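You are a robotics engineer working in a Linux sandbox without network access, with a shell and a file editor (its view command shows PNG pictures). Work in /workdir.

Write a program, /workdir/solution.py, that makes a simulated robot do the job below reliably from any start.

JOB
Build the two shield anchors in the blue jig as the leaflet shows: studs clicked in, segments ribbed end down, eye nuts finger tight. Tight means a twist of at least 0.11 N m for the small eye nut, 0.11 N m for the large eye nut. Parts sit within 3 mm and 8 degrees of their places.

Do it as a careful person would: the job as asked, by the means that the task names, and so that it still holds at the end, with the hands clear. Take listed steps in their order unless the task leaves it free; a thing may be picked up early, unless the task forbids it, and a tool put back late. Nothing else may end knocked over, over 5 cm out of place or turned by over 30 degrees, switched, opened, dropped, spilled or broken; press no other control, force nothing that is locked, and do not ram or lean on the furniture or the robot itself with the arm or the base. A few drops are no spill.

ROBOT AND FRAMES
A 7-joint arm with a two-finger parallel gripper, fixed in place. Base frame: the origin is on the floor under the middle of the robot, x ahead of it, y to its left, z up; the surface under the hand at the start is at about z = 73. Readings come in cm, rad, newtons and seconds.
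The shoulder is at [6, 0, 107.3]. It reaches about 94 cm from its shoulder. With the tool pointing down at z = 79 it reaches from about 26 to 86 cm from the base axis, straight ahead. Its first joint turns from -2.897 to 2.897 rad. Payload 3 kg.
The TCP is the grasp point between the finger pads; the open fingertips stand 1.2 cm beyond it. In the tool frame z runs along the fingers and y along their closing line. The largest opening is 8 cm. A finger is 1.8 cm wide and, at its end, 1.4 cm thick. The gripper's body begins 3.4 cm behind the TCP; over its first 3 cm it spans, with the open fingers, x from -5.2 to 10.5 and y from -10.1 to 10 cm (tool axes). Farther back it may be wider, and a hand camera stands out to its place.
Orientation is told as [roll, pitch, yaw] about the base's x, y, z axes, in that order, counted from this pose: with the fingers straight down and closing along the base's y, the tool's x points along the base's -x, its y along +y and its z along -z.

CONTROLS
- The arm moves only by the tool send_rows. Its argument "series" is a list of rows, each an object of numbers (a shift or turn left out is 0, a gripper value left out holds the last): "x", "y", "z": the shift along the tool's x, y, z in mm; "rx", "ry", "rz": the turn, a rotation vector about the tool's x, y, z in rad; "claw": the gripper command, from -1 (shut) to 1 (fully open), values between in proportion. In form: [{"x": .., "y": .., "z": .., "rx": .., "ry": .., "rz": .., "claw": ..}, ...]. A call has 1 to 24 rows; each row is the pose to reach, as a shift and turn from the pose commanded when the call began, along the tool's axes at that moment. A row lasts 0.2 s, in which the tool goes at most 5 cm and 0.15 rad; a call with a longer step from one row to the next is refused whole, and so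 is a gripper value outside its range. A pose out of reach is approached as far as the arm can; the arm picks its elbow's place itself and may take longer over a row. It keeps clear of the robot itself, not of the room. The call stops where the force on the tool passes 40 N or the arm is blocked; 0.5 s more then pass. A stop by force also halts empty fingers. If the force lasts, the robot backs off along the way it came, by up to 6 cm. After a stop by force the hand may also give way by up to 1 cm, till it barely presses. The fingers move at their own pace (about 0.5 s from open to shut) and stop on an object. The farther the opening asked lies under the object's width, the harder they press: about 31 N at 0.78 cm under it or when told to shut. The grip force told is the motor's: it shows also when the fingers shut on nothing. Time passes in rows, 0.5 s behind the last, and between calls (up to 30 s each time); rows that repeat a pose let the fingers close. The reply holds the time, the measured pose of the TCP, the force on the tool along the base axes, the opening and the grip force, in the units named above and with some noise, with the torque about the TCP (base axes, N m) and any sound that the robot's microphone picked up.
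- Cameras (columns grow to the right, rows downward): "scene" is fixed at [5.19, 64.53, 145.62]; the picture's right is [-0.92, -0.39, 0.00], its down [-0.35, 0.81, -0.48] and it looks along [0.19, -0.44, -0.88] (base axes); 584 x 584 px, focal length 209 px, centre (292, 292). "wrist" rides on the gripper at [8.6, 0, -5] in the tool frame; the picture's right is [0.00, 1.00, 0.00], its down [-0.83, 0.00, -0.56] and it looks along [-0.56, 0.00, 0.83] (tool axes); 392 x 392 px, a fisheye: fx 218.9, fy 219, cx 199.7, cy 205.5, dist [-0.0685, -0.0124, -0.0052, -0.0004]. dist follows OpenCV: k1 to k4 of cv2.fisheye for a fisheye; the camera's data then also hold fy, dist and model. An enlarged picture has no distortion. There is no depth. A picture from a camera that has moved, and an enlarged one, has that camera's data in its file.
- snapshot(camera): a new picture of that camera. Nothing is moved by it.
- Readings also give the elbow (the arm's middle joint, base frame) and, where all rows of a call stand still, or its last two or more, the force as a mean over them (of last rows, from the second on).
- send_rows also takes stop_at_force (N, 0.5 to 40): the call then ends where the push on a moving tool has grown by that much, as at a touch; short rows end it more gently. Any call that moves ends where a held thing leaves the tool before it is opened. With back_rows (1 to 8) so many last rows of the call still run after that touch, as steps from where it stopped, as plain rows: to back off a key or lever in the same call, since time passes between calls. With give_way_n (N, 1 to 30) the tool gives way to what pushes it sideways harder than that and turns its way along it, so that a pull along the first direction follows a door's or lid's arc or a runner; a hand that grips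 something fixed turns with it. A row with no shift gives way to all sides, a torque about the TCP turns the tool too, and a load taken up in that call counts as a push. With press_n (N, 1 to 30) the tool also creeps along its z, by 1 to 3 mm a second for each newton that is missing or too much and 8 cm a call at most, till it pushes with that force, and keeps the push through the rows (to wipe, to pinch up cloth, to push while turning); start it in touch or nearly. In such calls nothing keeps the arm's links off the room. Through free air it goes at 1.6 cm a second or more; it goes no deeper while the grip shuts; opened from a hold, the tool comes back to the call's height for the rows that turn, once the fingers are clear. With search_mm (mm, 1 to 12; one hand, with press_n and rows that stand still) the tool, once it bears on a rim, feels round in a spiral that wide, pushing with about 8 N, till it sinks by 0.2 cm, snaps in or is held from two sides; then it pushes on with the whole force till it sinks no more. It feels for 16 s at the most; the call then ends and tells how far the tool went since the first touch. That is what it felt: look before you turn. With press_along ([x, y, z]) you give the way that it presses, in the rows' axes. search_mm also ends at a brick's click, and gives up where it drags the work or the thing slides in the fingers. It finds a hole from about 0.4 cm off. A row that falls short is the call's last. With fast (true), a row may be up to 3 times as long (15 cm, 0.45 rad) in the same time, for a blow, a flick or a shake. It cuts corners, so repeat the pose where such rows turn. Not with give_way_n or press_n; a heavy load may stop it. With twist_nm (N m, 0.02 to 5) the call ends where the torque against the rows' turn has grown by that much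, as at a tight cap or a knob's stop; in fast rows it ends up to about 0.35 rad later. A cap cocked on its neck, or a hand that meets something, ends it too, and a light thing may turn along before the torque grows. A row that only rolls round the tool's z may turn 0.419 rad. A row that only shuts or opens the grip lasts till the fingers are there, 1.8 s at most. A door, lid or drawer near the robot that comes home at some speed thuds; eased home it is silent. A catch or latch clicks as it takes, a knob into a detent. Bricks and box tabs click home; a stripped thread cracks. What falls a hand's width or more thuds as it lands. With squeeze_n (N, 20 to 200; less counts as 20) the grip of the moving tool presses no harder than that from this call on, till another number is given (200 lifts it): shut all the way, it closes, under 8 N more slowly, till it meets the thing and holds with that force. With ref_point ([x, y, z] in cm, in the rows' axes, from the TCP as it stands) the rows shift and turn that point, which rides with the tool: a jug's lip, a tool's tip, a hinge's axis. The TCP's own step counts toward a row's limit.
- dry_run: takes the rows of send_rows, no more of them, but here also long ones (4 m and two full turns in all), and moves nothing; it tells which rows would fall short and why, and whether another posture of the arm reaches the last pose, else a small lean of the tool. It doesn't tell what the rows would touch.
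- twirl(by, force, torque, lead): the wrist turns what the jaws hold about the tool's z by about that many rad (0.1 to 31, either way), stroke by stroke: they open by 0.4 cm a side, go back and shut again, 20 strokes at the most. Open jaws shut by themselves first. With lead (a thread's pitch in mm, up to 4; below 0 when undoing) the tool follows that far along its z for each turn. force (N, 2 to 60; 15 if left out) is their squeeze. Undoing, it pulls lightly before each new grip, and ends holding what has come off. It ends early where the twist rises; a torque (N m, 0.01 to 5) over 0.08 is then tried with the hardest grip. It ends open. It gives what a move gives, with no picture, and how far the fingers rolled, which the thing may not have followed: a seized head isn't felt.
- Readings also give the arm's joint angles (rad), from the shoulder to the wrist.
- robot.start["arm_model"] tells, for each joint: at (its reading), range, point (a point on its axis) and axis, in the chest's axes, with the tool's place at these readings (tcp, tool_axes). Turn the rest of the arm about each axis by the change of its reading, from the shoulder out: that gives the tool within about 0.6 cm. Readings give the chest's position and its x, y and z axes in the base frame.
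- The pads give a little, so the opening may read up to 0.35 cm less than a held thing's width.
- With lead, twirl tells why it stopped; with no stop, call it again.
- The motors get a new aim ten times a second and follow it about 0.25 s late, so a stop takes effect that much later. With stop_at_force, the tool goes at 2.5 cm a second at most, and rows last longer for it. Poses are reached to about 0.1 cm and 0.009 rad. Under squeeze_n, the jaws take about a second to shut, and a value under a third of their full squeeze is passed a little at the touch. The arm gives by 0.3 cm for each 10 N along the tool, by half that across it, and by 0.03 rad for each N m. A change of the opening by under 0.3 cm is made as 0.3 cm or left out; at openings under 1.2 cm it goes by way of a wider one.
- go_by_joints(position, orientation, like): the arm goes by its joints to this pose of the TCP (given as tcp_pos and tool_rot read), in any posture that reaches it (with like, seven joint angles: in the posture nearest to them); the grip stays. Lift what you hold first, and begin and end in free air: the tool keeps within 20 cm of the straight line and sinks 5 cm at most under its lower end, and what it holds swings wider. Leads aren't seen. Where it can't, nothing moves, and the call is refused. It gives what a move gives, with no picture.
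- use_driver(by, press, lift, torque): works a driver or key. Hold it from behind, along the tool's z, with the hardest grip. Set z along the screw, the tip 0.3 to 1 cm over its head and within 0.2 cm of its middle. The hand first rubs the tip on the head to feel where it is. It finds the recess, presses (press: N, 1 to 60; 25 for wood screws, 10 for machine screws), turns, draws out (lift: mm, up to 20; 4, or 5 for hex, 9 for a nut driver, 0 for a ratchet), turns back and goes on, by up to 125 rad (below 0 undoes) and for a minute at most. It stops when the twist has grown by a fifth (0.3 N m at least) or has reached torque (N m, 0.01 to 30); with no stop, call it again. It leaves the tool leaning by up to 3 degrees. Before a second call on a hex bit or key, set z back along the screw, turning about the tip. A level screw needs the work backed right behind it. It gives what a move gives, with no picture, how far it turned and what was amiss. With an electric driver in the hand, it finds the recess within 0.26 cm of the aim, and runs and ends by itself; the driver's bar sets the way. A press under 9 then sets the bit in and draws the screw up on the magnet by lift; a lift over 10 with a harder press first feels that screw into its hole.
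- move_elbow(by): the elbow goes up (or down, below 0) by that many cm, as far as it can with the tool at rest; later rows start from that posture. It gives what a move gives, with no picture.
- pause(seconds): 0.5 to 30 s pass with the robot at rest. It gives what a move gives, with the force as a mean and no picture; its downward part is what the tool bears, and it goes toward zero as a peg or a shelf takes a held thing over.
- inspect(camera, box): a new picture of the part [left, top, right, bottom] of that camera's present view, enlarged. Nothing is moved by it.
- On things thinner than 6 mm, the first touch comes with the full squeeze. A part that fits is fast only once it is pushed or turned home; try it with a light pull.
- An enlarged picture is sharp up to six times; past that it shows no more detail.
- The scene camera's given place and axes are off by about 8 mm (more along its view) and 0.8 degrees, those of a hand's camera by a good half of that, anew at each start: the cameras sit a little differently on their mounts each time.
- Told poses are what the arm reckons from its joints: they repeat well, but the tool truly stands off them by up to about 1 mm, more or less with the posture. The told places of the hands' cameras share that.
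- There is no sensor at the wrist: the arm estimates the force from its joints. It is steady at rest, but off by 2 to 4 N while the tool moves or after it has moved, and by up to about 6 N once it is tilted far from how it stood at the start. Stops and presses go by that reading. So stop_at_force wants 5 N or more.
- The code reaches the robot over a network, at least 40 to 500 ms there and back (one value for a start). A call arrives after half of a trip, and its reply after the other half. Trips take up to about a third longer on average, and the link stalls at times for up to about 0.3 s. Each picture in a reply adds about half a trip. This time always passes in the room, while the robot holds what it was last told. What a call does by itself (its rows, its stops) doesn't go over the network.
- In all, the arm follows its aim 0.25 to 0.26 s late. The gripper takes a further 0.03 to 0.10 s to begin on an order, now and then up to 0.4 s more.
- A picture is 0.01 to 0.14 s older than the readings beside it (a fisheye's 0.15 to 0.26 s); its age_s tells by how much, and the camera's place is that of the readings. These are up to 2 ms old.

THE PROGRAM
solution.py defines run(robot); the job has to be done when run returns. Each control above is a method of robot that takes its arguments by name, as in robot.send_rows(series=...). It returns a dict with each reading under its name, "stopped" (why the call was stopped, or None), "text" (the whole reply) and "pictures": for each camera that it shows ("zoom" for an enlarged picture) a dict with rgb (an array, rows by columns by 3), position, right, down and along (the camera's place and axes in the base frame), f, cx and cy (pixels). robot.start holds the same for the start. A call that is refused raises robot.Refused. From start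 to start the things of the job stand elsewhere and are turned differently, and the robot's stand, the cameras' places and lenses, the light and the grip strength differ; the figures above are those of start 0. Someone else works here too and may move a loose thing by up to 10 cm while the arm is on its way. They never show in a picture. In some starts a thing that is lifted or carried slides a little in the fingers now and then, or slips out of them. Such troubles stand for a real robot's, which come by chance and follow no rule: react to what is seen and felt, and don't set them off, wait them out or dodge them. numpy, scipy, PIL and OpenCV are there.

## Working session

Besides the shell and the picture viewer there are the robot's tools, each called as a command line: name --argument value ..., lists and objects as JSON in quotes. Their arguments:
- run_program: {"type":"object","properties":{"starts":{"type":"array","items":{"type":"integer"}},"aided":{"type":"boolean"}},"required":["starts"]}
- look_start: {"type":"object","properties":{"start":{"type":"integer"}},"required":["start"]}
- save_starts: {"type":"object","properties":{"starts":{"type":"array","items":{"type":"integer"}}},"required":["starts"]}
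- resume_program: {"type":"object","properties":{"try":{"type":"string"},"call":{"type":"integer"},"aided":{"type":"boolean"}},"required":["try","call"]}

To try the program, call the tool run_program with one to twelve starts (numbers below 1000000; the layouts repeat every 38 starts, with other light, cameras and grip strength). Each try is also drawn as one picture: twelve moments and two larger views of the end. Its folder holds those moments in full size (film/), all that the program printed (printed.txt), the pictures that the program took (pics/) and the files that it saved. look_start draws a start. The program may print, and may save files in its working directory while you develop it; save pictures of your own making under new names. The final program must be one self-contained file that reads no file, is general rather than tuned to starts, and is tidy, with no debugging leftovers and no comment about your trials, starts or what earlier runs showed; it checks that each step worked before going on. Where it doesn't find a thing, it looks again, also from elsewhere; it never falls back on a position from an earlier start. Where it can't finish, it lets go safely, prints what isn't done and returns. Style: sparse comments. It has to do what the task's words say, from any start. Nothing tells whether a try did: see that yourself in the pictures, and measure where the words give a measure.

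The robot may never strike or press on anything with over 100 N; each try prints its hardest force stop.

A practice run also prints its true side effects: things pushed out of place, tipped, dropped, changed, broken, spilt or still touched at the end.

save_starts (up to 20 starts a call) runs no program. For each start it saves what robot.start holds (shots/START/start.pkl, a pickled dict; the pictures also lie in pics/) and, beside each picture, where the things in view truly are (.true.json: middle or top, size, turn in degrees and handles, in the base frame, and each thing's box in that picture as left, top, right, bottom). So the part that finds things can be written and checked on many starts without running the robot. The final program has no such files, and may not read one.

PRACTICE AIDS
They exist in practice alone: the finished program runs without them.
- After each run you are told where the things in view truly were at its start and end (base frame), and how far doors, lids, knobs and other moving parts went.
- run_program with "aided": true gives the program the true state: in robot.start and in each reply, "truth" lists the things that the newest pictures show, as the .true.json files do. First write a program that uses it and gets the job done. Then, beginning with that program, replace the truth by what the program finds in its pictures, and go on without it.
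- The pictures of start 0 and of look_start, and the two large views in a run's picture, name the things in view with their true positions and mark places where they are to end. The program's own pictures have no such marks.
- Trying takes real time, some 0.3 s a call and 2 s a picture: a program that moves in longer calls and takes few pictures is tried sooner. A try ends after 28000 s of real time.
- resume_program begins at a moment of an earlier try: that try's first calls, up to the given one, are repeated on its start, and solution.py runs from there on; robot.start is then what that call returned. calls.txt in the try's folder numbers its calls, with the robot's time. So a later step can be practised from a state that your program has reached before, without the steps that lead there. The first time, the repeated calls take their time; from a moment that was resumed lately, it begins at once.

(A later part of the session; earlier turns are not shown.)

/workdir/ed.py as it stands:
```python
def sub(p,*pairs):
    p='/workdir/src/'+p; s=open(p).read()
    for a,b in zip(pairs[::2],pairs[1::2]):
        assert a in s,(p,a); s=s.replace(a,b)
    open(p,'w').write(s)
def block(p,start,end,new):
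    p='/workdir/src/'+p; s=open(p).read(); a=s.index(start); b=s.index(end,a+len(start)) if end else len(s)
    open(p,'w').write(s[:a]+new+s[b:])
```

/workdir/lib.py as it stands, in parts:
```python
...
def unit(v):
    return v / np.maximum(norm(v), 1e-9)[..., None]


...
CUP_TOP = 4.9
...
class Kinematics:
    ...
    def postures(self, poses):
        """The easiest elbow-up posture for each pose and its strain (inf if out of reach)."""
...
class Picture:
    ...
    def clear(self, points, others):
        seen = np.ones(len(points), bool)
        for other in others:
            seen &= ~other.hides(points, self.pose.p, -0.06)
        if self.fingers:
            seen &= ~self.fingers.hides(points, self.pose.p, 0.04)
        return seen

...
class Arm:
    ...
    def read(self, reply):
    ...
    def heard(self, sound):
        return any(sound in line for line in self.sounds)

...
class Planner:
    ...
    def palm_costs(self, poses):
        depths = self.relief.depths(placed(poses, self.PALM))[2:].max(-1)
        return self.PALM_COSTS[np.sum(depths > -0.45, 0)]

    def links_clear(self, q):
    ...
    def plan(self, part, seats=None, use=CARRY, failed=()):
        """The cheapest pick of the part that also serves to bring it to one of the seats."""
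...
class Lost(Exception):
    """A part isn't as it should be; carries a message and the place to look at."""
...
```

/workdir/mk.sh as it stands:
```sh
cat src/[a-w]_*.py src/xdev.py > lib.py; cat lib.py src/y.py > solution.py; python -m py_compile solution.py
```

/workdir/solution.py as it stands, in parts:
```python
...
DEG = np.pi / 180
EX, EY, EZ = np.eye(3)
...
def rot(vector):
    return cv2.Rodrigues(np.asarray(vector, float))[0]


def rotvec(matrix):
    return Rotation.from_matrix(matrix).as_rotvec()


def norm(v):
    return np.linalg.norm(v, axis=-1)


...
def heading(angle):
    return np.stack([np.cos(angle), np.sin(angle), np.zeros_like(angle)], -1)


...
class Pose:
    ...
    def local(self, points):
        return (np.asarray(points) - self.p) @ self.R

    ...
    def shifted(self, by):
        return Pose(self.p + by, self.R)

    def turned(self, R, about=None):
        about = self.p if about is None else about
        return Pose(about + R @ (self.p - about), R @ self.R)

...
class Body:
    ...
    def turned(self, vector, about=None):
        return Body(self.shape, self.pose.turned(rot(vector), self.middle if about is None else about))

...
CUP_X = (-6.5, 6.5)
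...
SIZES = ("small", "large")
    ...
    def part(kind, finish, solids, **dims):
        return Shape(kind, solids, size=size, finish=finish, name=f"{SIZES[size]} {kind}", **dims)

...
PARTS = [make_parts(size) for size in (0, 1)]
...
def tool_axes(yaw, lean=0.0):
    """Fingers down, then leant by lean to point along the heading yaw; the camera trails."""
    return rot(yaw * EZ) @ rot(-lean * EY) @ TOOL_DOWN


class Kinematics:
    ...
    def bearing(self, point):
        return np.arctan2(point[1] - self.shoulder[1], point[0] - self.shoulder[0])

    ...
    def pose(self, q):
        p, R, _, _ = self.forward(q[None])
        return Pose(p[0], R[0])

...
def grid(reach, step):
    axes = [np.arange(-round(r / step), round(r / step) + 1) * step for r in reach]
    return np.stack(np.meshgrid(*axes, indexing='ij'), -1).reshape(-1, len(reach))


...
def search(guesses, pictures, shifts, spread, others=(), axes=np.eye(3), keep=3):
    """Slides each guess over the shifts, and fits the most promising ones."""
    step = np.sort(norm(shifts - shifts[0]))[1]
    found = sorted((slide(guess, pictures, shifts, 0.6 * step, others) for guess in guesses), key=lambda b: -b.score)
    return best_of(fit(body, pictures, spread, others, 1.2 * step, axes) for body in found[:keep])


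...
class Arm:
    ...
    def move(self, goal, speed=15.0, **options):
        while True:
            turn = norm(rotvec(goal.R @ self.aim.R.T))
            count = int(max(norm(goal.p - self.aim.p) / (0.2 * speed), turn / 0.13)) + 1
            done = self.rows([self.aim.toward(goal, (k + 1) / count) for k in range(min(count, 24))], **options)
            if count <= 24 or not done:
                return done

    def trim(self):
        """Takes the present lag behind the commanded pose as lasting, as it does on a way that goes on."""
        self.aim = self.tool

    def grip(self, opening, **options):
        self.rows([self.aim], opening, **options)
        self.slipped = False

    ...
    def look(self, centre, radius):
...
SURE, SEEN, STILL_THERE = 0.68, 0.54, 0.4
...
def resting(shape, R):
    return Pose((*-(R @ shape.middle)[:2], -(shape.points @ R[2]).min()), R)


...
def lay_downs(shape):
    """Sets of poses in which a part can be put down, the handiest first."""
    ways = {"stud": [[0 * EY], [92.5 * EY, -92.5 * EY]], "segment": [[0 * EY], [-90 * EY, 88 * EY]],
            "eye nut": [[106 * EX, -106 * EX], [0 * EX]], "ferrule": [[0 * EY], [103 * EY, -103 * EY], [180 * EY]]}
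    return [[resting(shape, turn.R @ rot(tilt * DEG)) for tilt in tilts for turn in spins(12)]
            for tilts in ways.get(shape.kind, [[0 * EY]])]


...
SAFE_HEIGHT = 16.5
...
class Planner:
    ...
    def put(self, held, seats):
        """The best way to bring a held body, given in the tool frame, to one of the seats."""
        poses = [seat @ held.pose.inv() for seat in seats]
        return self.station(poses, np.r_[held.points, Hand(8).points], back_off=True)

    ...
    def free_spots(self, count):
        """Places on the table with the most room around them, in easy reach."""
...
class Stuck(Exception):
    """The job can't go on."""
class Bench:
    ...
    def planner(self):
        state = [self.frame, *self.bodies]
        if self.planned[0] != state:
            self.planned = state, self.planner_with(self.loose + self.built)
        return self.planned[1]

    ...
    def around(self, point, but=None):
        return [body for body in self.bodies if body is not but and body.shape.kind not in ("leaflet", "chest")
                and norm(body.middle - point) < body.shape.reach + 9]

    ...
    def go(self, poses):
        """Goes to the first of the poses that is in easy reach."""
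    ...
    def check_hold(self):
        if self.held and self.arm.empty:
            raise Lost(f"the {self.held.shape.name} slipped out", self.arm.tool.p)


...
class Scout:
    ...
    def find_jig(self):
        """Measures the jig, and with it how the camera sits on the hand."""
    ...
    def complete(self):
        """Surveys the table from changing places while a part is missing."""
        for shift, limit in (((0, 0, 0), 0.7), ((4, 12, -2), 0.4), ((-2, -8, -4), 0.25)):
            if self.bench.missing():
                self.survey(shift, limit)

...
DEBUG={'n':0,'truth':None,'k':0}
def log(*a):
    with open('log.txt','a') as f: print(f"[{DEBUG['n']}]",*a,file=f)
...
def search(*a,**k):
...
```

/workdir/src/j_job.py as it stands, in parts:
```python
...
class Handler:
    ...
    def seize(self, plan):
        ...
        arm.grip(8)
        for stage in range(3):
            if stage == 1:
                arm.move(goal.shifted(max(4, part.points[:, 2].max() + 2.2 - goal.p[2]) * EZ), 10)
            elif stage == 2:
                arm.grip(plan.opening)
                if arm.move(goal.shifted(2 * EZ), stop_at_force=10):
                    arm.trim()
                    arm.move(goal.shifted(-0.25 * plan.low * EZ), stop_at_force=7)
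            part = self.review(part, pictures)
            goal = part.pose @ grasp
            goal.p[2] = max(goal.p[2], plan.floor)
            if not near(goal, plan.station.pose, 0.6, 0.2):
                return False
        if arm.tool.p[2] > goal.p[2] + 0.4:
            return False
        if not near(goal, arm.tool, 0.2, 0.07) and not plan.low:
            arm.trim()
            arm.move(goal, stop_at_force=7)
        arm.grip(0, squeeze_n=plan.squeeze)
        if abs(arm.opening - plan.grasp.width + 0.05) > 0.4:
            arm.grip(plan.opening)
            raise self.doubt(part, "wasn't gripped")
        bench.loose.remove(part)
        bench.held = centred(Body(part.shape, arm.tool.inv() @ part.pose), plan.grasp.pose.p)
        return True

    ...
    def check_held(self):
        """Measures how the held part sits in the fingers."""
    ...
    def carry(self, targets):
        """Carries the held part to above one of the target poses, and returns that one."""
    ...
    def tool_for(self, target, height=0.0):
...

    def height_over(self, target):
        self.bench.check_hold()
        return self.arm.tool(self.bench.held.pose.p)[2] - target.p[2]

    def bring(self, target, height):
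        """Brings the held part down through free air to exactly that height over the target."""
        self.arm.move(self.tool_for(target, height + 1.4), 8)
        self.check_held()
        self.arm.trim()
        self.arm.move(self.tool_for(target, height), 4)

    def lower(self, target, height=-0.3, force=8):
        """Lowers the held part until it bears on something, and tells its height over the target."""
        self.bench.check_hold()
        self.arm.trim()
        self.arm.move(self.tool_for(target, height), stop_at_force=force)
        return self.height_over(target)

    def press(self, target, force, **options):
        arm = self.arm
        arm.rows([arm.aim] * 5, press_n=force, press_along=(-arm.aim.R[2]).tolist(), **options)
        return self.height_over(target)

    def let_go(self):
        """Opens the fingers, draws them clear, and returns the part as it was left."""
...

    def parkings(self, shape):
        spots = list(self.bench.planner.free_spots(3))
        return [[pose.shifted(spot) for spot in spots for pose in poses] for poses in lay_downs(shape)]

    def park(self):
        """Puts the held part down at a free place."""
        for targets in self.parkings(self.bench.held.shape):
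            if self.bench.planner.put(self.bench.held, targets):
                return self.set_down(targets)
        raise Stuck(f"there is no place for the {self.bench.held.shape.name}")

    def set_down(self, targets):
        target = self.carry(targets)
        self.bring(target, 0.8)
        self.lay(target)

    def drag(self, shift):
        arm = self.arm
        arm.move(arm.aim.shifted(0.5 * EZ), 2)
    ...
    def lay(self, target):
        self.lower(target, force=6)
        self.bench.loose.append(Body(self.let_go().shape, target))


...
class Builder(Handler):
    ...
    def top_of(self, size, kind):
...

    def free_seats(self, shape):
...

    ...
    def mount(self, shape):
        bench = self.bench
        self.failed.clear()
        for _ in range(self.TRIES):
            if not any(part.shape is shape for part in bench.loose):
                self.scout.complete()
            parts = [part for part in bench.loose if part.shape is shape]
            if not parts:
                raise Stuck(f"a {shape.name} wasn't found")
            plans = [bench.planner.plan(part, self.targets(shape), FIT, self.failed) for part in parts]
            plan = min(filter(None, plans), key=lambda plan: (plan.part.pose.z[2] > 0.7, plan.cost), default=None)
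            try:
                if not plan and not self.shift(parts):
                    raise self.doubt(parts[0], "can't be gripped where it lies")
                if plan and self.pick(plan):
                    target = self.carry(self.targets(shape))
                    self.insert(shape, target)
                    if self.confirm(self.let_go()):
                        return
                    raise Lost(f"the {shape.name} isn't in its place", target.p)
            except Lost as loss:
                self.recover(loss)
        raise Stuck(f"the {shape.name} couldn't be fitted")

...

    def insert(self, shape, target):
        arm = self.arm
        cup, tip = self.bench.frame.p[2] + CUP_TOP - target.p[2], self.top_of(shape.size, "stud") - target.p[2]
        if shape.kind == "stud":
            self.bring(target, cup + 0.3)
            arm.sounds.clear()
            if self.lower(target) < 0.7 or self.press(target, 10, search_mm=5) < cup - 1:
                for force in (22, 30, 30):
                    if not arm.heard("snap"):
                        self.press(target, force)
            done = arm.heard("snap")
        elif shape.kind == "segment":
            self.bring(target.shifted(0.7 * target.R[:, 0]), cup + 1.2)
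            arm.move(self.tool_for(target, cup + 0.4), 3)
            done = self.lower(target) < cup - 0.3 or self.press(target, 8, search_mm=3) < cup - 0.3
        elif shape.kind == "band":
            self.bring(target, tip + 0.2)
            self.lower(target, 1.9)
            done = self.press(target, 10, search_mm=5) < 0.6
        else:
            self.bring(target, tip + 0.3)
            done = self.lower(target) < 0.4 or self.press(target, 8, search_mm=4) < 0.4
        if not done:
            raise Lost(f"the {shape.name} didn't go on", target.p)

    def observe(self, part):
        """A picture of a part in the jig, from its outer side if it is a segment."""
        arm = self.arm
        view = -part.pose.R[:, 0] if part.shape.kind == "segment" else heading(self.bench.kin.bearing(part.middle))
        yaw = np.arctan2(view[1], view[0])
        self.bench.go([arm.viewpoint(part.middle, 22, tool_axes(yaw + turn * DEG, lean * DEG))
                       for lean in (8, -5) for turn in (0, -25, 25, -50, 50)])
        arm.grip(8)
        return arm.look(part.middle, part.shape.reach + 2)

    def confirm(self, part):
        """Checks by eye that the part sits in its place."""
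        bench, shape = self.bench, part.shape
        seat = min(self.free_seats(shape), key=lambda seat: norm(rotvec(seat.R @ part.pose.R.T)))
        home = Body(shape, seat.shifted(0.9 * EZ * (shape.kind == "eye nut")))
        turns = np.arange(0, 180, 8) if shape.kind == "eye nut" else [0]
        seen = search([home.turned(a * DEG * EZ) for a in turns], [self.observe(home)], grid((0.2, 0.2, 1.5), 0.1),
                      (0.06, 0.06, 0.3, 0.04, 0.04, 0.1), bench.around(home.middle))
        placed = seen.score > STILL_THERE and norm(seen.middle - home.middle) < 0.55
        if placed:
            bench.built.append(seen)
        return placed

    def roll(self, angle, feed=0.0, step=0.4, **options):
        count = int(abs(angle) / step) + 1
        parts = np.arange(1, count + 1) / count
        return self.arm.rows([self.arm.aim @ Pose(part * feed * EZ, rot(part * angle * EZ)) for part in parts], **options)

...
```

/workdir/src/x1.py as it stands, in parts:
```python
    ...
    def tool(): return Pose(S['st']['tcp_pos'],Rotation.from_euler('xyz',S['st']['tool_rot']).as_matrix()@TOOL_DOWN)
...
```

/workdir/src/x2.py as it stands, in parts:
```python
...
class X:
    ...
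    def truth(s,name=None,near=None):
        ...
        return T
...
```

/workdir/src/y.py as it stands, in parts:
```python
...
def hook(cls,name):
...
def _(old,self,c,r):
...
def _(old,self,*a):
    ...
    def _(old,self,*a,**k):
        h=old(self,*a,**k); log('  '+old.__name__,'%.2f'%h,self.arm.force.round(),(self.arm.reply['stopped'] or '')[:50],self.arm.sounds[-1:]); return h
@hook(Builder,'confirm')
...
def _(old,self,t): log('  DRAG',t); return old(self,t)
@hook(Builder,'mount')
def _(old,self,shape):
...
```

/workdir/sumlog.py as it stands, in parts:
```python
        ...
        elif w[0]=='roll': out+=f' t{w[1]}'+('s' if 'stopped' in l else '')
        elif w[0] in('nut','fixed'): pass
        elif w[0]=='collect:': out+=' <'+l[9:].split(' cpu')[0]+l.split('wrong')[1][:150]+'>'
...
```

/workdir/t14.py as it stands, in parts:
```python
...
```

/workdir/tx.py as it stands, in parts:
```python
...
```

```bash
cd /workdir
python - <<'E'
from ed import *
block('j_job.py',"    def lower(","    def press(",'''    def lower(self, target, height=-0.3, force=8, speed=2.5):
        """Lowers the held part until it bears on something, and tells its height over the target."""
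        self.bench.check_hold()
        self.arm.trim()
        self.arm.move(self.tool_for(target, height), speed, stop_at_force=force)
        return self.height_over(target)

''')
block('j_job.py',"    def parkings(","    def set_down(",'''    def parkings(self, shape):
        """Sets of free places for a part; one that lies doesn't point away from the robot."""
        spots = list(self.bench.planner.free_spots(3))
        return [[pose.shifted(spot) for spot in spots for pose in poses
                 if pose.z @ heading(self.arm.kin.bearing(spot)) < 0.4] for poses in lay_downs(shape)]

    def park(self):
        """Puts the held part down at a free place, at a slant if it can't be held level there."""
        bench = self.bench
        shape = bench.held.shape
        slanted = [resting(shape, tool_axes(yaw * DEG, lean * DEG) @ bench.held.pose.R).shifted(spot)
                   for spot in bench.planner.free_spots(3) for yaw in range(0, 360, 30) for lean in (0, -15, 15)]
        for targets in (self.parkings(shape)[0], slanted):
            if bench.planner.put(bench.held, targets):
                return self.set_down(targets)
        raise Stuck(f"there is no place for the {shape.name}")

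''')
sub('j_job.py',"self.lower(target, force=6)","self.lower(target, force=6, speed=1)")
block('j_job.py',"    def confirm(","    def roll(",'''    def gauge(self, stud):
        """Measures a fitted stud from all sides, and corrects the jig's place by it."""
        arm, bench, sights = self.arm, self.bench, []
        above = Pose((*stud.pose.p[:2], bench.frame.p[2] + SAFE_HEIGHT + 1.5), tool_axes(arm.kin.bearing(stud.pose.p)))
        for yaw in (-135, -45, 45, 135):
            if bench.go([above.turned(rot(yaw * DEG * EZ))]):
                arm.grip(8)
                sights.append(search([stud], [arm.look(stud.middle + 4 * EZ, 2.8)], grid((0.5, 0.5, 0), 0.05),
                                     (0.3, 0.3, 0.01, 0.002, 0.002, 0.1), bench.fixed[:1]))
        log('  gauge',*[f'{bench.frame.R.T@(s.pose.p-stud.pose.p)}{s.score:.2f}' for s in sights])
        if not sights or np.median([sight.score for sight in sights]) < STILL_THERE:
            return False
        offset = np.mean([sight.pose.p - stud.pose.p for sight in sights], 0)
        bench.built.append(Body(stud.shape, stud.pose.shifted(offset)))
        bench.frame = bench.fixed[0].pose = bench.frame.shifted(offset / len(bench.built))
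        return True

    def confirm(self, part):
        """Checks by eye that the part sits in its place."""
        bench, shape = self.bench, part.shape
        seat = min(self.free_seats(shape), key=lambda seat: norm(rotvec(seat.R @ part.pose.R.T)))
        home = Body(shape, seat.shifted(0.9 * EZ * (shape.kind == "eye nut")))
        if shape.kind == "stud":
            return self.gauge(home)
        turns = np.arange(0, 180, 8) if shape.kind == "eye nut" else [0]
        seen = search([home.turned(a * DEG * EZ) for a in turns], [self.observe(home)], grid((0.2, 0.2, 1.5), 0.1),
                      (0.06, 0.06, 0.3, 0.04, 0.04, 0.1), bench.around(home.middle))
        placed = seen.score > STILL_THERE and norm(seen.middle - home.middle) < 0.55
        if placed:
            bench.built.append(seen)
        return placed

''')
E
./mk.sh; cat >> solution.py <<'E'
def build(self):
    self.scout.find_jig(); self.scout.complete(); F=self.bench.frame
    for z in (0,1):
        self.mount(PARTS[z]['stud'])
        t=[t for t in DEBUG['truth'] if t['name']==SIZES[z]+' cone stud'][0]
        print('true',(F.local(t['centre'])-[CUP_X[z],0,1.4+(5.4,6.15)[z]]).round(2),'meas',(F.local(self.bench.built[-1].pose.p)-[CUP_X[z],0,1.4]).round(3))
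Builder.build=build; Builder.undone=lambda s:[]; Builder.withdraw=lambda s:0
E
python tx.py 032_start56 186 192;python tx.py 032_start56 212 219
```

```text
187 {rows:7 last:{x:14.137 y:-0.044 z:98.108 rx:-0.001 ry:0.002}}  t 137.7 [48.88 48.75 88.82] F [-0.3 -0.4 -1.4] w 1.57
189 {rows:2 last:{x:2.473 y:0.065 z:14.51 rx:-0.002 ry:0.002}}  t 138.9 [48.89 48.74 87.27] F [0.4 -0.1 -2.4] w 1.57
190 {stop_at_force:8 rows:2 last:{x:6.057 y:0.241 z:39.748 rx:-0.002 ry:0.002}}  t 141.3 [48.83 48.66 83.7] F [0.5 0.8 -2.0] w 1.57 stopped in row 2: the force on the tool changed by as much as was asked; the commanded pos
191 {press_n:22  rows:5 last:{x:0.0}}  t 142.9 [48.82 48.71 83.58] F [-5.1 -3.5 20.9] w 1.57 mean force: [-3.94, -2.62, 16.01] heard: snap
192 {rows:1 last:{x:0.0 claw:-0.208}}  t 144.3 [48.81 48.71 83.58] F [1.0 0.4 0.6] w 3.17 mean force: [0.81, 0.27, 0.68]
213 {rows:7 last:{x:-0.32 y:-0.251 z:98.87 ry:-0.004}}  t 166.4 [58.14 39.54 90.46] F [0.3 1.6 -3.1] w 1.96
215 {rows:2 last:{x:0.372 y:0.722 z:14.425 ry:-0.003 rz:0.003}}  t 167.8 [57.96 39.45 88.92] F [0.6 0.0 -2.7] w 1.96
216 {stop_at_force:8 rows:2 last:{x:-0.626 y:-1.08 z:40.03 ry:-0.003 rz:0.003}}  t 169.6 [58.02 39.52 86.65] F [-0.2 0.5 -4.2] w 1.96 stopped in row 2: the force on the tool changed by as much as was asked; the commanded pos
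217 {press_n:10  search_mm:5 rows:5 last:{x:0.0}}  t 187.4 [57.9 39.07 85.28] F [3.9 0.1 2.6] w 1.96 mean force: [-1.1, 0.26, 4.73] the tool went since the first touch: [-0.19, -0.49, -0.13]
218 {press_n:22  rows:5 last:{x:0.0}}  t 189.0 [58.01 39.44 85.12] F [3.2 3.6 19.2] w 1.96 mean force: [2.83, 2.08, 15.61] heard: snap
219 {rows:1 last:{x:0.0 claw:-0.11}}  t 190.4 [58.01 39.45 85.12] F [1.6 -0.4 0.4] w 3.56 mean force: [1.71, -0.24, -0.02]
```

run_program --starts '[46,56,60,45]' --aided true

```text
start 46: the program ran to its end; ended at 195 s after 215 calls; force stops 1, the hardest at 61 N; side effects: none; picture: runs/033_start46/film.png
truly, at the start (base frame, cm): small shield segment middle [7.2, 76.5, 77.6], turned -47.0 degrees; small shield segment middle [10.6, 72.9, 77.6], turned -47.0 degrees; small shield segment middle [14.0, 69.3, 77.6], turned -47.0 degrees; small spring band middle [31.9, 65.6, 73.5], turned -86.0 degrees; small shield ferrule middle [45.2, 59.3, 73.6], turned 154.0 degrees; small shield washer middle [11.9, 59.7, 74.8], turned -47.0 degrees; large shield segment middle [25.5, 69.0, 77.3], turned 2.0 degrees; large shield segment middle [43.8, 29.7, 78.2], turned -13.0 degrees; large shield segment middle [55.6, 13.4, 73.6], turned 67.0 degrees; large spring band middle [57.8, 44.8, 73.5], turned 64.0 degrees; large shield ferrule middle [24.1, 42.0, 73.6], turned 102.0 degrees; large shield washer middle [46.9, 21.8, 74.8], turned -63.0 degrees; small cone stud middle [18.0, 64.8, 79.3], turned -47.0 degrees; small eye nut middle [16.7, 44.6, 74.2], turned 60.0 degrees; large cone stud middle [54.3, 24.9, 80.1], turned -63.0 degrees; large eye nut middle [77.6, 36.1, 74.5], turned 132.0 degrees
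truly, at the end (base frame, cm): small shield segment middle [7.2, 76.5, 77.6], turned -47.0 degrees; small shield segment middle [10.6, 72.9, 77.6], turned -47.0 degrees; small shield segment middle [14.0, 69.3, 77.6], turned -47.0 degrees; small spring band middle [31.9, 65.6, 73.5], turned -86.0 degrees; small shield ferrule middle [45.2, 59.3, 73.6], turned 154.0 degrees; small shield washer middle [11.9, 59.7, 74.8], turned -47.0 degrees; large shield segment middle [25.5, 69.0, 77.3], turned 2.0 degrees; large shield segment middle [43.8, 29.7, 78.2], turned -13.0 degrees; large shield segment middle [55.6, 13.4, 73.6], turned 67.0 degrees; large spring band middle [57.8, 44.8, 73.5], turned 64.0 degrees; large shield ferrule middle [24.1, 42.0, 73.6], turned 102.0 degrees; large shield washer middle [46.9, 21.8, 74.8], turned -63.0 degrees; small cone stud middle [27.6, 55.9, 79.8], turned -37.0 degrees; small eye nut middle [16.7, 44.6, 74.2], turned 60.0 degrees; large cone stud middle [36.8, 46.7, 80.6], turned -30.0 degrees; large eye nut middle [77.6, 36.1, 74.5], turned 132.0 degrees
true [0.01 0.08 0.09] meas [ 0.029 -0.033 -0.001]
true [0.02 0.08 0.13] meas [ 0.016 -0.032 -0.001]
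Both anchors are built and tight.
real 230 cpu 35 MB 348

start 56: the program ran to its end; ended at 194 s after 250 calls; force stops 0; side effects: none; picture: runs/033_start56/film.png
truly, at the start (base frame, cm): small shield segment middle [37.7, 80.8, 77.6], turned -51.0 degrees; small shield segment middle [40.8, 76.9, 77.6], turned -51.0 degrees; small shield segment middle [44.0, 73.1, 77.6], turned -51.0 degrees; small spring band middle [26.0, 57.6, 73.5], turned 142.0 degrees; small shield ferrule middle [30.2, 48.9, 73.6], turned 140.0 degrees; small shield washer middle [41.2, 63.7, 74.8], turned -51.0 degrees; large shield segment middle [48.0, 35.1, 73.6], turned 21.0 degrees; large shield segment middle [54.5, 29.4, 73.6], turned -149.0 degrees; large shield segment middle [84.5, 36.2, 77.3], turned -177.0 degrees; large spring band middle [77.6, 33.8, 73.5], turned 100.0 degrees; large shield ferrule middle [69.0, 37.4, 73.6], turned -32.0 degrees; large shield washer middle [71.0, 12.7, 74.8], turned -40.0 degrees; small cone stud middle [47.7, 68.3, 79.3], turned -51.0 degrees; small eye nut middle [44.0, 42.4, 74.2], turned 76.0 degrees; large cone stud middle [76.5, 18.6, 80.1], turned -40.0 degrees; large eye nut middle [67.3, 6.0, 75.4], turned -166.0 degrees
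truly, at the end (base frame, cm): small shield segment middle [37.7, 80.8, 77.6], turned -51.0 degrees; small shield segment middle [40.8, 76.9, 77.6], turned -51.0 degrees; small shield segment middle [44.0, 73.1, 77.6], turned -51.0 degrees; small spring band middle [26.0, 57.6, 73.5], turned 142.0 degrees; small shield ferrule middle [30.2, 48.9, 73.6], turned 140.0 degrees; small shield washer middle [41.2, 63.7, 74.8], turned -51.0 degrees; large shield segment middle [48.0, 35.1, 73.6], turned 21.0 degrees; large shield segment middle [54.5, 29.4, 73.6], turned -149.0 degrees; large spring band middle [77.6, 33.8, 73.5], turned 100.0 degrees; large shield ferrule middle [69.0, 37.4, 73.6], turned -32.0 degrees; large shield washer middle [71.0, 12.7, 74.8], turned -40.0 degrees; small cone stud middle [48.8, 48.8, 79.8], turned -132.0 degrees; small eye nut middle [44.0, 42.4, 74.2], turned 76.0 degrees; large cone stud middle [58.0, 39.6, 80.6], turned -15.0 degrees; large eye nut middle [67.3, 6.0, 75.4], turned -166.0 degrees; large shield parts board middle [65.6, 17.2, 74.3], turned -40.0 degrees
the small stud slipped out
true [ 0.02 -0.12 -0.08] meas [ 0.007 -0.058 -0.001]
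true [ 0.03 -0.13 -0.02] meas [ 0.022 -0.047 -0.002]
Both anchors are built and tight.
real 222 cpu 34 MB 368

start 60: the program ran to its end; ended at 203 s after 217 calls; force stops 0; side effects: none; picture: runs/033_start60/film.png
truly, at the start (base frame, cm): small shield segment middle [28.6, 65.0, 77.6], turned -41.0 degrees; small shield segment middle [32.4, 61.7, 77.6], turned -41.0 degrees; small shield segment middle [36.2, 58.4, 77.6], turned -41.0 degrees; small spring band middle [35.0, 30.8, 73.5], turned 70.0 degrees; small shield ferrule middle [47.8, 46.6, 73.6], turned -91.0 degrees; small shield washer middle [35.1, 48.7, 74.8], turned -41.0 degrees; large shield segment middle [57.8, 18.4, 74.2], turned 177.0 degrees; large shield segment middle [70.2, 18.2, 78.2], turned -46.0 degrees; large shield segment middle [73.7, 14.6, 78.2], turned -46.0 degrees; large spring band middle [40.4, 18.5, 73.5], turned 0.0 degrees; large shield ferrule middle [77.6, 32.6, 73.6], turned -147.0 degrees; large shield washer middle [71.7, 5.0, 74.8], turned -46.0 degrees; small cone stud middle [40.7, 54.4, 79.3], turned -41.0 degrees; small eye nut middle [29.8, 38.5, 74.7], turned -43.0 degrees; large cone stud middle [77.8, 10.2, 80.1], turned -46.0 degrees; large eye nut middle [81.6, 3.2, 74.8], turned 63.0 degrees
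truly, at the end (base frame, cm): small shield segment middle [28.6, 65.0, 77.6], turned -41.0 degrees; small shield segment middle [32.4, 61.7, 77.6], turned -41.0 degrees; small shield segment middle [36.2, 58.4, 77.6], turned -41.0 degrees; small spring band middle [35.0, 30.8, 73.5], turned 70.0 degrees; small shield ferrule middle [47.8, 46.6, 73.6], turned -91.0 degrees; small shield washer middle [35.1, 48.7, 74.8], turned -41.0 degrees; large shield segment middle [57.8, 18.4, 74.2], turned 177.0 degrees; large shield segment middle [70.2, 18.2, 78.2], turned -46.0 degrees; large shield segment middle [73.7, 14.6, 78.2], turned -46.0 degrees; large spring band middle [40.4, 18.5, 73.5], turned 0.0 degrees; large shield ferrule middle [77.6, 32.6, 73.6], turned -147.0 degrees; large shield washer middle [71.7, 5.0, 74.8], turned -46.0 degrees; small cone stud middle [45.2, 38.2, 79.8], turned -59.0 degrees; small eye nut middle [29.8, 38.5, 74.7], turned -43.0 degrees; large cone stud middle [54.4, 29.0, 80.6], turned -30.0 degrees; large eye nut middle [81.6, 3.2, 74.8], turned 63.0 degrees
true [-0.01 -0.13 -0.02] meas [ 0.034 -0.07   0.001]
true [ 0.   -0.14  0.03] meas [ 0.025 -0.074 -0.001]
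Both anchors are built and tight.
real 235 cpu 38 MB 370

start 45: the program ran to its end; ended at 203 s after 211 calls; force stops 0; side effects: none; picture: runs/033_start45/film.png
truly, at the start (base frame, cm): small shield segment middle [27.5, 65.9, 77.6], turned -41.0 degrees; small shield segment middle [31.3, 62.7, 77.6], turned -41.0 degrees; small shield segment middle [35.1, 59.4, 77.6], turned -41.0 degrees; small spring band middle [25.9, 29.9, 73.5], turned 104.0 degrees; small shield ferrule middle [39.4, 34.2, 73.6], turned 54.0 degrees; small shield washer middle [34.0, 49.7, 74.8], turned -41.0 degrees; large shield segment middle [61.3, 43.1, 77.3], turned -170.0 degrees; large shield segment middle [64.9, 5.3, 78.2], turned 9.0 degrees; large shield segment middle [83.8, 2.2, 73.6], turned -21.0 degrees; large spring band middle [77.5, 22.9, 73.5], turned 61.0 degrees; large shield ferrule middle [46.8, 21.4, 73.6], turned -6.0 degrees; large shield washer middle [71.8, 6.0, 74.8], turned -45.0 degrees; small cone stud middle [39.6, 55.4, 79.3], turned -41.0 degrees; small eye nut middle [36.8, 26.6, 74.2], turned 86.0 degrees; large cone stud middle [77.8, 11.3, 80.1], turned -45.0 degrees; large eye nut middle [61.8, -6.8, 74.5], turned 11.0 degrees
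truly, at the end (base frame, cm): small shield segment middle [27.5, 65.9, 77.6], turned -41.0 degrees; small shield segment middle [31.3, 62.7, 77.6], turned -41.0 degrees; small shield segment middle [35.1, 59.4, 77.6], turned -41.0 degrees; small spring band middle [25.9, 29.9, 73.5], turned 104.0 degrees; small shield ferrule middle [39.4, 34.2, 73.6], turned 54.0 degrees; small shield washer middle [34.0, 49.7, 74.8], turned -41.0 degrees; large shield segment middle [61.3, 43.1, 77.3], turned -170.0 degrees; large shield segment middle [64.9, 5.3, 78.2], turned 9.0 degrees; large shield ferrule middle [46.8, 21.4, 73.6], turned -6.0 degrees; large shield washer middle [71.8, 6.0, 74.8], turned -45.0 degrees; small cone stud middle [45.2, 38.2, 79.8], turned -59.0 degrees; small eye nut middle [36.8, 26.6, 74.2], turned 86.0 degrees; large cone stud middle [54.4, 29.0, 80.6], turned -29.0 degrees; large eye nut middle [61.8, -6.8, 74.5], turned 11.0 degrees; large shield parts board middle [66.8, 11.0, 74.3], turned -45.0 degrees; shield anchor leaflet middle [69.9, 54.1, 86.3], turned -47.0 degrees
true [-0.   -0.11 -0.07] meas [ 0.009 -0.059 -0.001]
true [ 0.01 -0.13 -0.01] meas [ 0.003 -0.046 -0.002]
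Both anchors are built and tight.
real 242 cpu 48 MB 344
```

```bash
cd /workdir && grep -h -E "gauge|lower|press|held" runs/033*/log.txt | cut -c1-170; python tx.py 033_start46 1 300 | grep -B4 -m1 "61 N"; python tx.py 032_start60 1 900 | grep -B2 -m1 "40 N";python tx.py 032_start56 1 900 | grep -B2 -m1 "40 N"; python tx.py 032_start56 1 900 | grep -B2 -m1 "far: 2";python tx.py 032_start46 1 900 | grep -B2 -m1 "40 N"
```

```text
[159]   held w1.57 0.71 (wide 0.71) [-0.03  0.   -0.02] [-0. -0.  0.] err[-0.05  0.01  0.05] tilt 0/0
[161]   held w1.57 0.71 (wide 0.70) [-0.02  0.01 -0.  ] [ 0. -0. -0.] err[-0.04  0.09  0.11] tilt 0/0
[163]   held w1.57 0.73 (wide 0.74) [ 0.02 -0.01  0.  ] [0. 0. 0.] err[-0.05  0.04  0.07] tilt 0/0
[165]   lower 0.14 [-2.  1.  0.] stopped in row 9: the force on the tool changed by []
[166]   press 0.01 [-8. -4. 20.]  ['heard: snap']
[178]   gauge [ 0.014 -0.074  0.   ]0.68 [-0.017 -0.076 -0.001]0.73 [ 0.031 -0.028 -0.001]0.72
[192]   held w1.96 0.67 (wide 0.67) [-0.02 -0.01  0.01] [ 0. -0.  0.] err[0.   0.03 0.12] tilt 0/0
[194]   held w1.96 0.62 (wide 0.62) [-0.    0.    0.01] [-0.  0.  0.] err[-0.02  0.05  0.01] tilt 0/0
[196]   held w1.96 0.66 (wide 0.66) [-0.    0.02  0.01] [-0.  0.  0.] err[-0.01  0.05  0.09] tilt 0/0
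[198]   lower 0.13 [ 1. -0. -2.] stopped in row 9: the force on the tool changed by []
[199]   press -0.01 [-8. -3. 18.]  ['heard: snap']
[211]   gauge [ 0.002  0.016 -0.003]0.62 [-0.044  0.002 -0.003]0.71 [0.023 0.021 0.003]0.73
[162]   held w1.57 0.73 (wide 0.74) [ 0.02 -0.01  0.03] [-0.  0.  0.] err[-0.01  0.02 -0.09] tilt 0/0
[164]   held w1.57 0.74 (wide 0.74) [0. 0. 0.] [-0. -0.  0.] err[-0.04  0.02 -0.07] tilt 0/0
[166]   held w1.57 0.71 (wide 0.71) [ 0.01 -0.01  0.  ] [ 0.  0. -0.] err[-0.    0.   -0.11] tilt 0/0
[168]   lower 1.42 [ 0.  1. -2.] stopped in row 7: the force on the tool changed by []
[169]   press -0.01 [6. 2. 7.]  []
[170]   press -0.06 [ 3.  5. -2.] stopped in row 3: the force on the tool passed its ['heard: snap']
[182]   gauge [ 0.052 -0.062 -0.001]0.69 [ 0.02  -0.027  0.001]0.70 [ 0.016 -0.011 -0.002]0.76
[195]   held w1.97 0.67 (wide 0.72) [-0.13 -0.01  0.  ] [-0.  0. -0.] err[-0.08 -0.04 -0.06] tilt 0/0
[197]   held w1.97 0.71 (wide 0.72) [-0.03  0.01  0.01] [-0.  0. -0.] err[-0.01 -0.02 -0.1 ] tilt 0/0
[199]   held w1.97 0.71 (wide 0.71) [-0.   -0.01  0.  ] [ 0.  0. -0.] err[-0.07  0.02 -0.02] tilt 0/0
[201]   lower 0.16 [ 0.  2. -2.] stopped in row 9: the force on the tool changed by []
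[202]   press 0.09 [-2. -2. 18.]  []
[203]   press 0.02 [-7. -5. 27.]  ['heard: snap']
[215]   gauge [ 0.031 -0.002 -0.003]0.72 [-0.044  0.005 -0.001]0.66 [-0.027 -0.     0.004]0.69
[198]   held w1.58 0.69 (wide 0.69) [-0.17 -0.02 -0.1 ] [0. 0. 0.] err[-0.    0.07  0.05] tilt 0/0
[200]   held w1.58 0.72 (wide 0.72) [-0.02  0.01  0.02] [-0.  0. -0.] err[-0.05  0.08  0.05] tilt 0/0
[202]   held w1.58 0.74 (wide 0.74) [-0.01  0.    0.02] [-0.  0. -0.] err[ 0.07  0.05 -0.04] tilt 0/0
[204]   lower 0.06 [1. 1. 1.] stopped in row 9: the force on the tool changed by []
[205]   press -0.04 [-6. -7. 21.]  ['heard: snap']
[217]   gauge [-0.022 -0.086  0.   ]0.65 [ 0.01  -0.084 -0.   ]0.70 [ 0.034 -0.004 -0.003]0.73
[230]   held w1.96 0.63 (wide 0.66) [-0.12 -0.   -0.  ] [-0. -0. -0.] err[ 0.04 -0.01  0.15] tilt 0/0
[232]   held w1.96 0.70 (wide 0.71) [-0.03  0.01  0.02] [-0.  0. -0.] err[0.08 0.05 0.12] tilt 0/0
[234]   held w1.96 0.67 (wide 0.68) [0.01 0.01 0.01] [-0.  0. -0.] err[0.03 0.05 0.07] tilt 0/0
[236]   lower 0.13 [ 1. -0. -1.] stopped in row 9: the force on the tool changed by []
[237]   press 0.09 [-2. -0. 18.]  []
[238]   press -0.23 [-10.  -4.  25.]  ['heard: snap']
[250]   gauge [-0.003  0.012 -0.   ]0.63 [-0.017 -0.003 -0.003]0.67 [ 0.065  0.026 -0.001]0.70
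[165]   held w1.55 0.74 (wide 0.74) [-0.03 -0.01  0.01] [-0. -0.  0.] err[-0.01 -0.02  0.04] tilt 0/0
[167]   held w1.55 0.79 (wide 0.79) [-0. -0.  0.] [ 0. -0.  0.] err[-0.   -0.02 -0.01] tilt 0/0
[169]   held w1.55 0.76 (wide 0.76) [ 0.   -0.    0.01] [-0.  0. -0.] err[-0.03 -0.   -0.02] tilt 0/0
[171]   lower 0.14 [ 2. -1.  1.] stopped in row 9: the force on the tool changed by []
[172]   press -0.05 [-7. -6. 20.]  ['heard: snap']
[184]   gauge [-0.008 -0.116  0.003]0.69 [ 0.057 -0.082 -0.001]0.66 [ 0.052 -0.012  0.001]0.73
[197]   held w1.95 0.74 (wide 0.77) [-0.13 -0.02  0.01] [ 0. -0. -0.] err[ 0.06 -0.03  0.08] tilt 0/0
[199]   held w1.95 0.74 (wide 0.74) [-0.03  0.01  0.02] [-0.  0.  0.] err[0.06 0.02 0.07] tilt 0/0
[201]   held w1.95 0.73 (wide 0.74) [-0.    0.    0.01] [-0.  0. -0.] err[-0.05  0.04  0.04] tilt 0/0
[203]   lower 0.16 [1. 0. 1.] stopped in row 9: the force on the tool changed by []
[204]   press 0.11 [-3. -1. 18.]  []
[205]   press -0.03 [-9. -4. 29.]  ['heard: snap']
[217]   gauge [-0.012 -0.012 -0.002]0.69 [-0.013 -0.019 -0.003]0.74 [-0.002  0.02  -0.002]0.71
165 {rows:7 last:{x:0.293 y:0.059 z:98.997 rx:0.001}}  t 115.1 [27.49 55.86 88.72] F [2.1 -0.1 -0.9] w 1.57
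167 {rows:2 last:{x:0.348 y:-0.221 z:13.941 rx:-0.003 ry:0.003 rz:-0.003}}  t 116.4 [27.56 55.86 87.32] F [1.4 0.4 -0.5] w 1.57
168 {stop_at_force:8 rows:9 last:{x:0.023 y:0.139 z:40.963 rx:0.005 ry:-0.001 rz:0.006}}  t 118.4 [27.54 55.83 84.94] F [0.1 1.2 -1.8] w 1.55 stopped in row 7: the force on the tool changed by as much as was asked; the commanded pos
169 {press_n:10  search_mm:5 rows:5 last:{x:0.0}}  t 136.4 [27.22 55.52 83.51] F [6.1 1.7 6.8] w 1.57 mean force: [-0.56, 0.45, 6.83] the tool went since the first touch: [-0.35, -0.33, -0.13]
170 {press_n:22  rows:5 last:{x:0.0}}  t 137.4 [27.5 55.89 83.46] F [2.6 4.8 -1.8] w 1.57 mean force: [6.31, 3.2, 10.01] heard: snap stops so far: 1, the hardest at 61 N stopped in row 3: the force on the tool passed its limit at 61 N (the readings are from af
615 {rows:10 last:{x:32.313 y:0.624 z:140.911 rx:-0.001}}  t 747.9 [38.46 26.43 76.45] F [0.9 -0.1 0.8] w 4.47
617 {rows:2 last:{x:3.165 y:-0.137 z:13.705 ry:-0.001 rz:0.003}}  t 749.4 [38.45 26.44 75.04] F [-0.5 -2.0 0.3] w 4.47
618 {stop_at_force:6 rows:1 last:{x:2.518 y:-0.272 z:10.673 rx:-0.001 ry:-0.002 rz:0.001}}  t 750.6 [38.45 26.35 74.45] F [0.1 -2.0 -1.3] w 4.47 stops so far: 1, the hardest at 40 N stopped in row 1: the force on the tool passed its limit at 40 N (the readings are from af
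384 {rows:1 last:{x:0.0 claw:-0.004}}  t 408.3 [56.07 27.12 78.34] F [-1.0 -0.7 0.0] w 3.96 mean force: [-1.01, -0.55, -0.07]
385 {stop_at_force:10 rows:1 last:{x:-0.378 y:0.082 z:20.0 rz:0.001}}  t 409.7 [56.08 27.11 76.43] F [0.7 -0.3 0.1] w 3.96
386 {stop_at_force:7 rows:1 last:{x:-0.352 y:0.477 z:23.301 rx:-0.002 rz:0.002}}  t 411.4 [55.92 27.12 74.31] F [0.0 -0.2 -0.9] w 3.96 stops so far: 1, the hardest at 40 N stopped in row 1: the force on the tool passed its limit at 40 N (the readings are from af
454 {rows:1 last:{x:0.0 claw:0.196}}  t 491.0 [32.31 41.0 78.59] F [-0.3 1.6 -0.2] w 4.93 mean force: [-0.25, 1.54, -0.16] stops so far: 1, the hardest at 40 N
455 {stop_at_force:10 rows:1 last:{x:5.255 y:-0.444 z:19.297}}  t 492.4 [32.3 41.02 76.61] F [-0.3 -1.7 -0.1] w 4.93 stops so far: 1, the hardest at 40 N
456 {stop_at_force:7 rows:1 last:{x:5.497 y:-0.033 z:22.461 rx:-0.003 ry:0.002 rz:-0.004}}  t 494.0 [32.29 40.9 74.48] F [0.0 0.9 -0.6] w 4.93 stops so far: 2, the hardest at 40 N stopped in row 1: the force on the tool passed its limit at 40 N (the readings are from af
321 {rows:1 last:{x:0.0 claw:0.196}}  t 315.7 [59.13 11.87 78.28] F [1.4 -0.3 0.4] w 4.7 mean force: [1.44, -0.34, 0.42]
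322 {stop_at_force:10 rows:1 last:{x:-0.136 y:0.354 z:20.0}}  t 317.1 [59.12 11.84 76.29] F [1.4 0.6 0.8] w 4.7
323 {stop_at_force:7 rows:1 last:{x:0.278 y:0.052 z:23.071 rx:-0.002 ry:0.004 rz:-0.001}}  t 318.8 [59.14 11.85 74.19] F [0.3 0.4 2.4] w 4.7 stops so far: 1, the hardest at 40 N stopped in row 1: the force on the tool passed its limit at 40 N (the readings are from afTraceback (most recent call last):
  File "/workdir/tx.py", line 11, in <module>
    print(h,'t',g('t:'),g('tcp_pos'),'F',g('wrist_force'),'w',g('gripper_w'),*ex)
    ~~~~~^^^^^^^^^^^^^^^^^^^^^^^^^^^^^^^^^^^^^^^^^^^^^^^^^^^^^^^^^^^^^^^^^^^^^^^^
BrokenPipeError: [Errno 32] Broken pipe
Traceback (most recent call last):
  File "/workdir/tx.py", line 11, in <module>
    print(h,'t',g('t:'),g('tcp_pos'),'F',g('wrist_force'),'w',g('gripper_w'),*ex)
    ~~~~~^^^^^^^^^^^^^^^^^^^^^^^^^^^^^^^^^^^^^^^^^^^^^^^^^^^^^^^^^^^^^^^^^^^^^^^^
BrokenPipeError: [Errno 32] Broken pipe
```

```bash
cd /workdir && python - <<'E'
from ed import *
block('j_job.py',"    def bring(","    def press(",'''    def bring(self, target, height):
        """Brings the held part down through free air to exactly that height over the target."""
        self.arm.move(self.tool_for(target, height + 1.4), 8)
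        self.check_held()
        for above in (0.6, 0):
            self.arm.trim()
            self.arm.move(self.tool_for(target, height + above), 1.5)

    def lower(self, target, height=-0.3, speed=1.0):
        """Lowers the held part until it bears on something, and tells its height over the target."""
        self.bench.check_hold()
        self.arm.trim()
        self.arm.move(self.tool_for(target, height), speed, stop_at_force=7)
        return self.height_over(target)

''')
sub('j_job.py',"self.lower(target, force=6, speed=1)","self.lower(target)",
"arm.move(goal.shifted(-0.25 * plan.low * EZ), stop_at_force=7)","arm.move(goal.shifted(-0.25 * plan.low * EZ), 1, stop_at_force=7)",
"arm.move(goal, stop_at_force=7)","arm.move(goal, 1, stop_at_force=7)",
"""                    target = self.carry(self.targets(shape))
                    self.insert(shape, target)
                    if self.confirm(self.let_go()):
                        return
                    raise Lost(f"the {shape.name} isn't in its place", target.p)
""","""                    self.offer(shape)
                    part = self.let_go()
                    if self.confirm(part):
                        return
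                    raise Lost(f"the {shape.name} isn't in its place", part.middle)
""","""    def height_over(""","""    def slant(self):
        return (self.arm.tool @ self.bench.held.pose).z * (1, 1, 0)

    def height_over(""")
block('j_job.py',"    def insert(","    def observe(",'''    def offer(self, shape):
        """Inserts the held part. Where it catches, the aim goes to the side that was held up, or else round about."""
        nudge = np.zeros(3)
        for attempt in range(6):
            target = self.carry(self.targets(shape))
            if self.insert(shape, target.shifted(nudge)):
                return
            if norm(self.slant()) > 0.07:
                nudge = 0.7 * nudge - 0.08 * unit(self.slant())
            else:
                nudge = 0.1 * heading(2.4 * attempt)
        raise Lost(f"the {shape.name} didn't go on", target.p)

    def insert(self, shape, target):
        arm = self.arm
        cup, tip = self.bench.frame.p[2] + CUP_TOP - target.p[2], self.top_of(shape.size, "stud") - target.p[2]
        if shape.kind == "stud":
            self.bring(target, cup + 0.3)
            arm.sounds.clear()
            if self.lower(target) < 0.7 or self.press(target, 10) < 1.1:
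                for force in (18, 24, 30, 30):
                    if not arm.heard("snap"):
                        self.press(target, force)
            return arm.heard("snap")
        if shape.kind == "segment":
            self.bring(target.shifted(0.7 * target.R[:, 0]), cup + 1.2)
            arm.move(self.tool_for(target, cup + 0.4), 3)
            if self.lower(target) > cup - 0.3:
                self.press(target, 8, search_mm=3)
            return self.sunk(target, cup - 0.3)
        if shape.kind == "band":
            self.bring(target, tip + 0.2)
            self.lower(target, 1.9, 2.5)
            self.press(target, 10, search_mm=5)
            return self.sunk(target, 0.6)
        mouth = tip - (0.9 if shape.kind == "ferrule" else 0)
        self.bring(target, mouth + 0.25)
        self.lower(target, mouth - (0.9 if shape.kind == "eye nut" else 0.55), 0.6)
        if not self.sunk(target, mouth - 0.3):
            return False
        if shape.kind != "eye nut" and self.lower(target) > 0.25:
            self.press(target, 15)
        return True

    def sunk(self, target, height):
        self.check_held()
        return self.height_over(target) < height and norm(self.slant()) < 0.12

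''')
sub('y.py',"h=old(self,*a,**k); log('  '+old.__name__,'%.2f'%h,","e=self.bench.frame.R.T@(self.arm.tool(self.bench.held.pose.p)-a[0].p); h=old(self,*a,**k); log('  '+old.__name__,'%.2f'%h,'from',e.round(2),'to',(self.bench.frame.R.T@(self.arm.tool(self.bench.held.pose.p)-a[0].p))[:2].round(2),",
"@hook(Builder,'mount')","@hook(Builder,'sunk')\ndef _(old,self,t,h):\n    r=old(self,t,h); log('  sunk',r,'%.2f'%(self.height_over(t)-h),(self.bench.frame.R.T@self.slant()).round(2)); return r\n@hook(Builder,'mount')")
s=open('sumlog.py').read().replace("        elif w[0] in('nut','fixed')","        elif w[0]=='sunk': out+=f' S{w[1][0]}{w[2]}'\n        elif w[0] in('nut','fixed','gauge')"); open('sumlog.py','w').write(s)
E
./mk.sh; cat > t13.py <<'E'
from t9 import *
R,b=bench('033_start45',-1); P=b.planner
above=Pose(b.frame((6.5,0,18)),tool_axes(b.kin.bearing(b.frame((6.5,0,0)))))
for y in range(-180,180,15):
    p=[above.turned(rot(y*DEG*EZ))]; q,s=b.kin.postures(p); print(y,q[0].round(2),s,P.palm_costs(p),P.links_clear(q))
print(b.kin.low,b.kin.high)
E
python t13.py
```

```text
-180 [ 0.52  0.27  0.02  2.16 -0.01  0.71 -3.14] [0.109] [0.] [ True]
-165 [ 0.52  0.27  0.02  2.16 -0.01  0.71 -3.4 ] [0.224] [0.] [ True]
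-150 [ 1.34  0.39 -0.82  2.14  0.42  0.76  1.98] [inf] [0.] [ True]
-135 [ 0.99  0.3  -0.46  2.16  0.2   0.72  1.98] [inf] [0.] [ True]
-120 [ 0.68  0.27 -0.14  2.16  0.06  0.71  1.98] [inf] [0.] [ True]
-105 [ 0.56  0.27 -0.02  2.16  0.01  0.71  1.83] [0.227] [0.] [ True]
-90 [ 0.56  0.27 -0.02  2.16  0.01  0.71  1.56] [0.112] [0.] [ True]
-75 [ 0.56  0.27 -0.02  2.16  0.01  0.71  1.3 ] [0.089] [0.] [ True]
-60 [ 0.56  0.27 -0.02  2.16  0.01  0.71  1.04] [0.068] [0.] [ True]
-45 [ 0.56  0.27 -0.02  2.16  0.01  0.71  0.78] [0.05] [0.] [ True]
-30 [ 0.56  0.27 -0.02  2.16  0.01  0.71  0.52] [0.035] [0.] [ True]
-15 [ 0.55  0.27 -0.01  2.16  0.01  0.71  0.26] [0.022] [0.] [ True]
0 [ 0.55  0.27 -0.01  2.16  0.01  0.71 -0.  ] [0.013] [0.] [ True]
15 [ 0.55  0.27 -0.01  2.16  0.    0.71 -0.27] [0.006] [0.] [ True]
30 [ 0.55  0.27 -0.01  2.16  0.    0.71 -0.53] [0.002] [0.] [ True]
45 [ 0.55  0.27 -0.01  2.16  0.    0.71 -0.79] [0.] [0.] [ True]
60 [ 0.53  0.27  0.01  2.16 -0.    0.71 -1.04] [0.001] [0.] [ True]
75 [ 0.53  0.27  0.01  2.16 -0.01  0.71 -1.31] [0.005] [0.] [ True]
90 [ 0.53  0.27  0.02  2.16 -0.01  0.71 -1.57] [0.012] [0.] [ True]
105 [ 0.52  0.27  0.02  2.16 -0.01  0.71 -1.83] [0.021] [0.] [ True]
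120 [ 0.52  0.27  0.02  2.16 -0.01  0.71 -2.09] [0.033] [0.] [ True]
135 [ 0.52  0.27  0.02  2.16 -0.01  0.71 -2.35] [0.048] [0.] [ True]
150 [ 0.52  0.27  0.02  2.16 -0.01  0.71 -2.61] [0.066] [0.] [ True]
165 [ 0.52  0.27  0.02  2.16 -0.01  0.71 -2.87] [0.086] [0.] [ True]
[-2.762 -1.628 -2.762  0.62  -2.762 -0.476 -3.548] [2.762 1.628 2.762 2.937 2.762 3.024 1.977]
```

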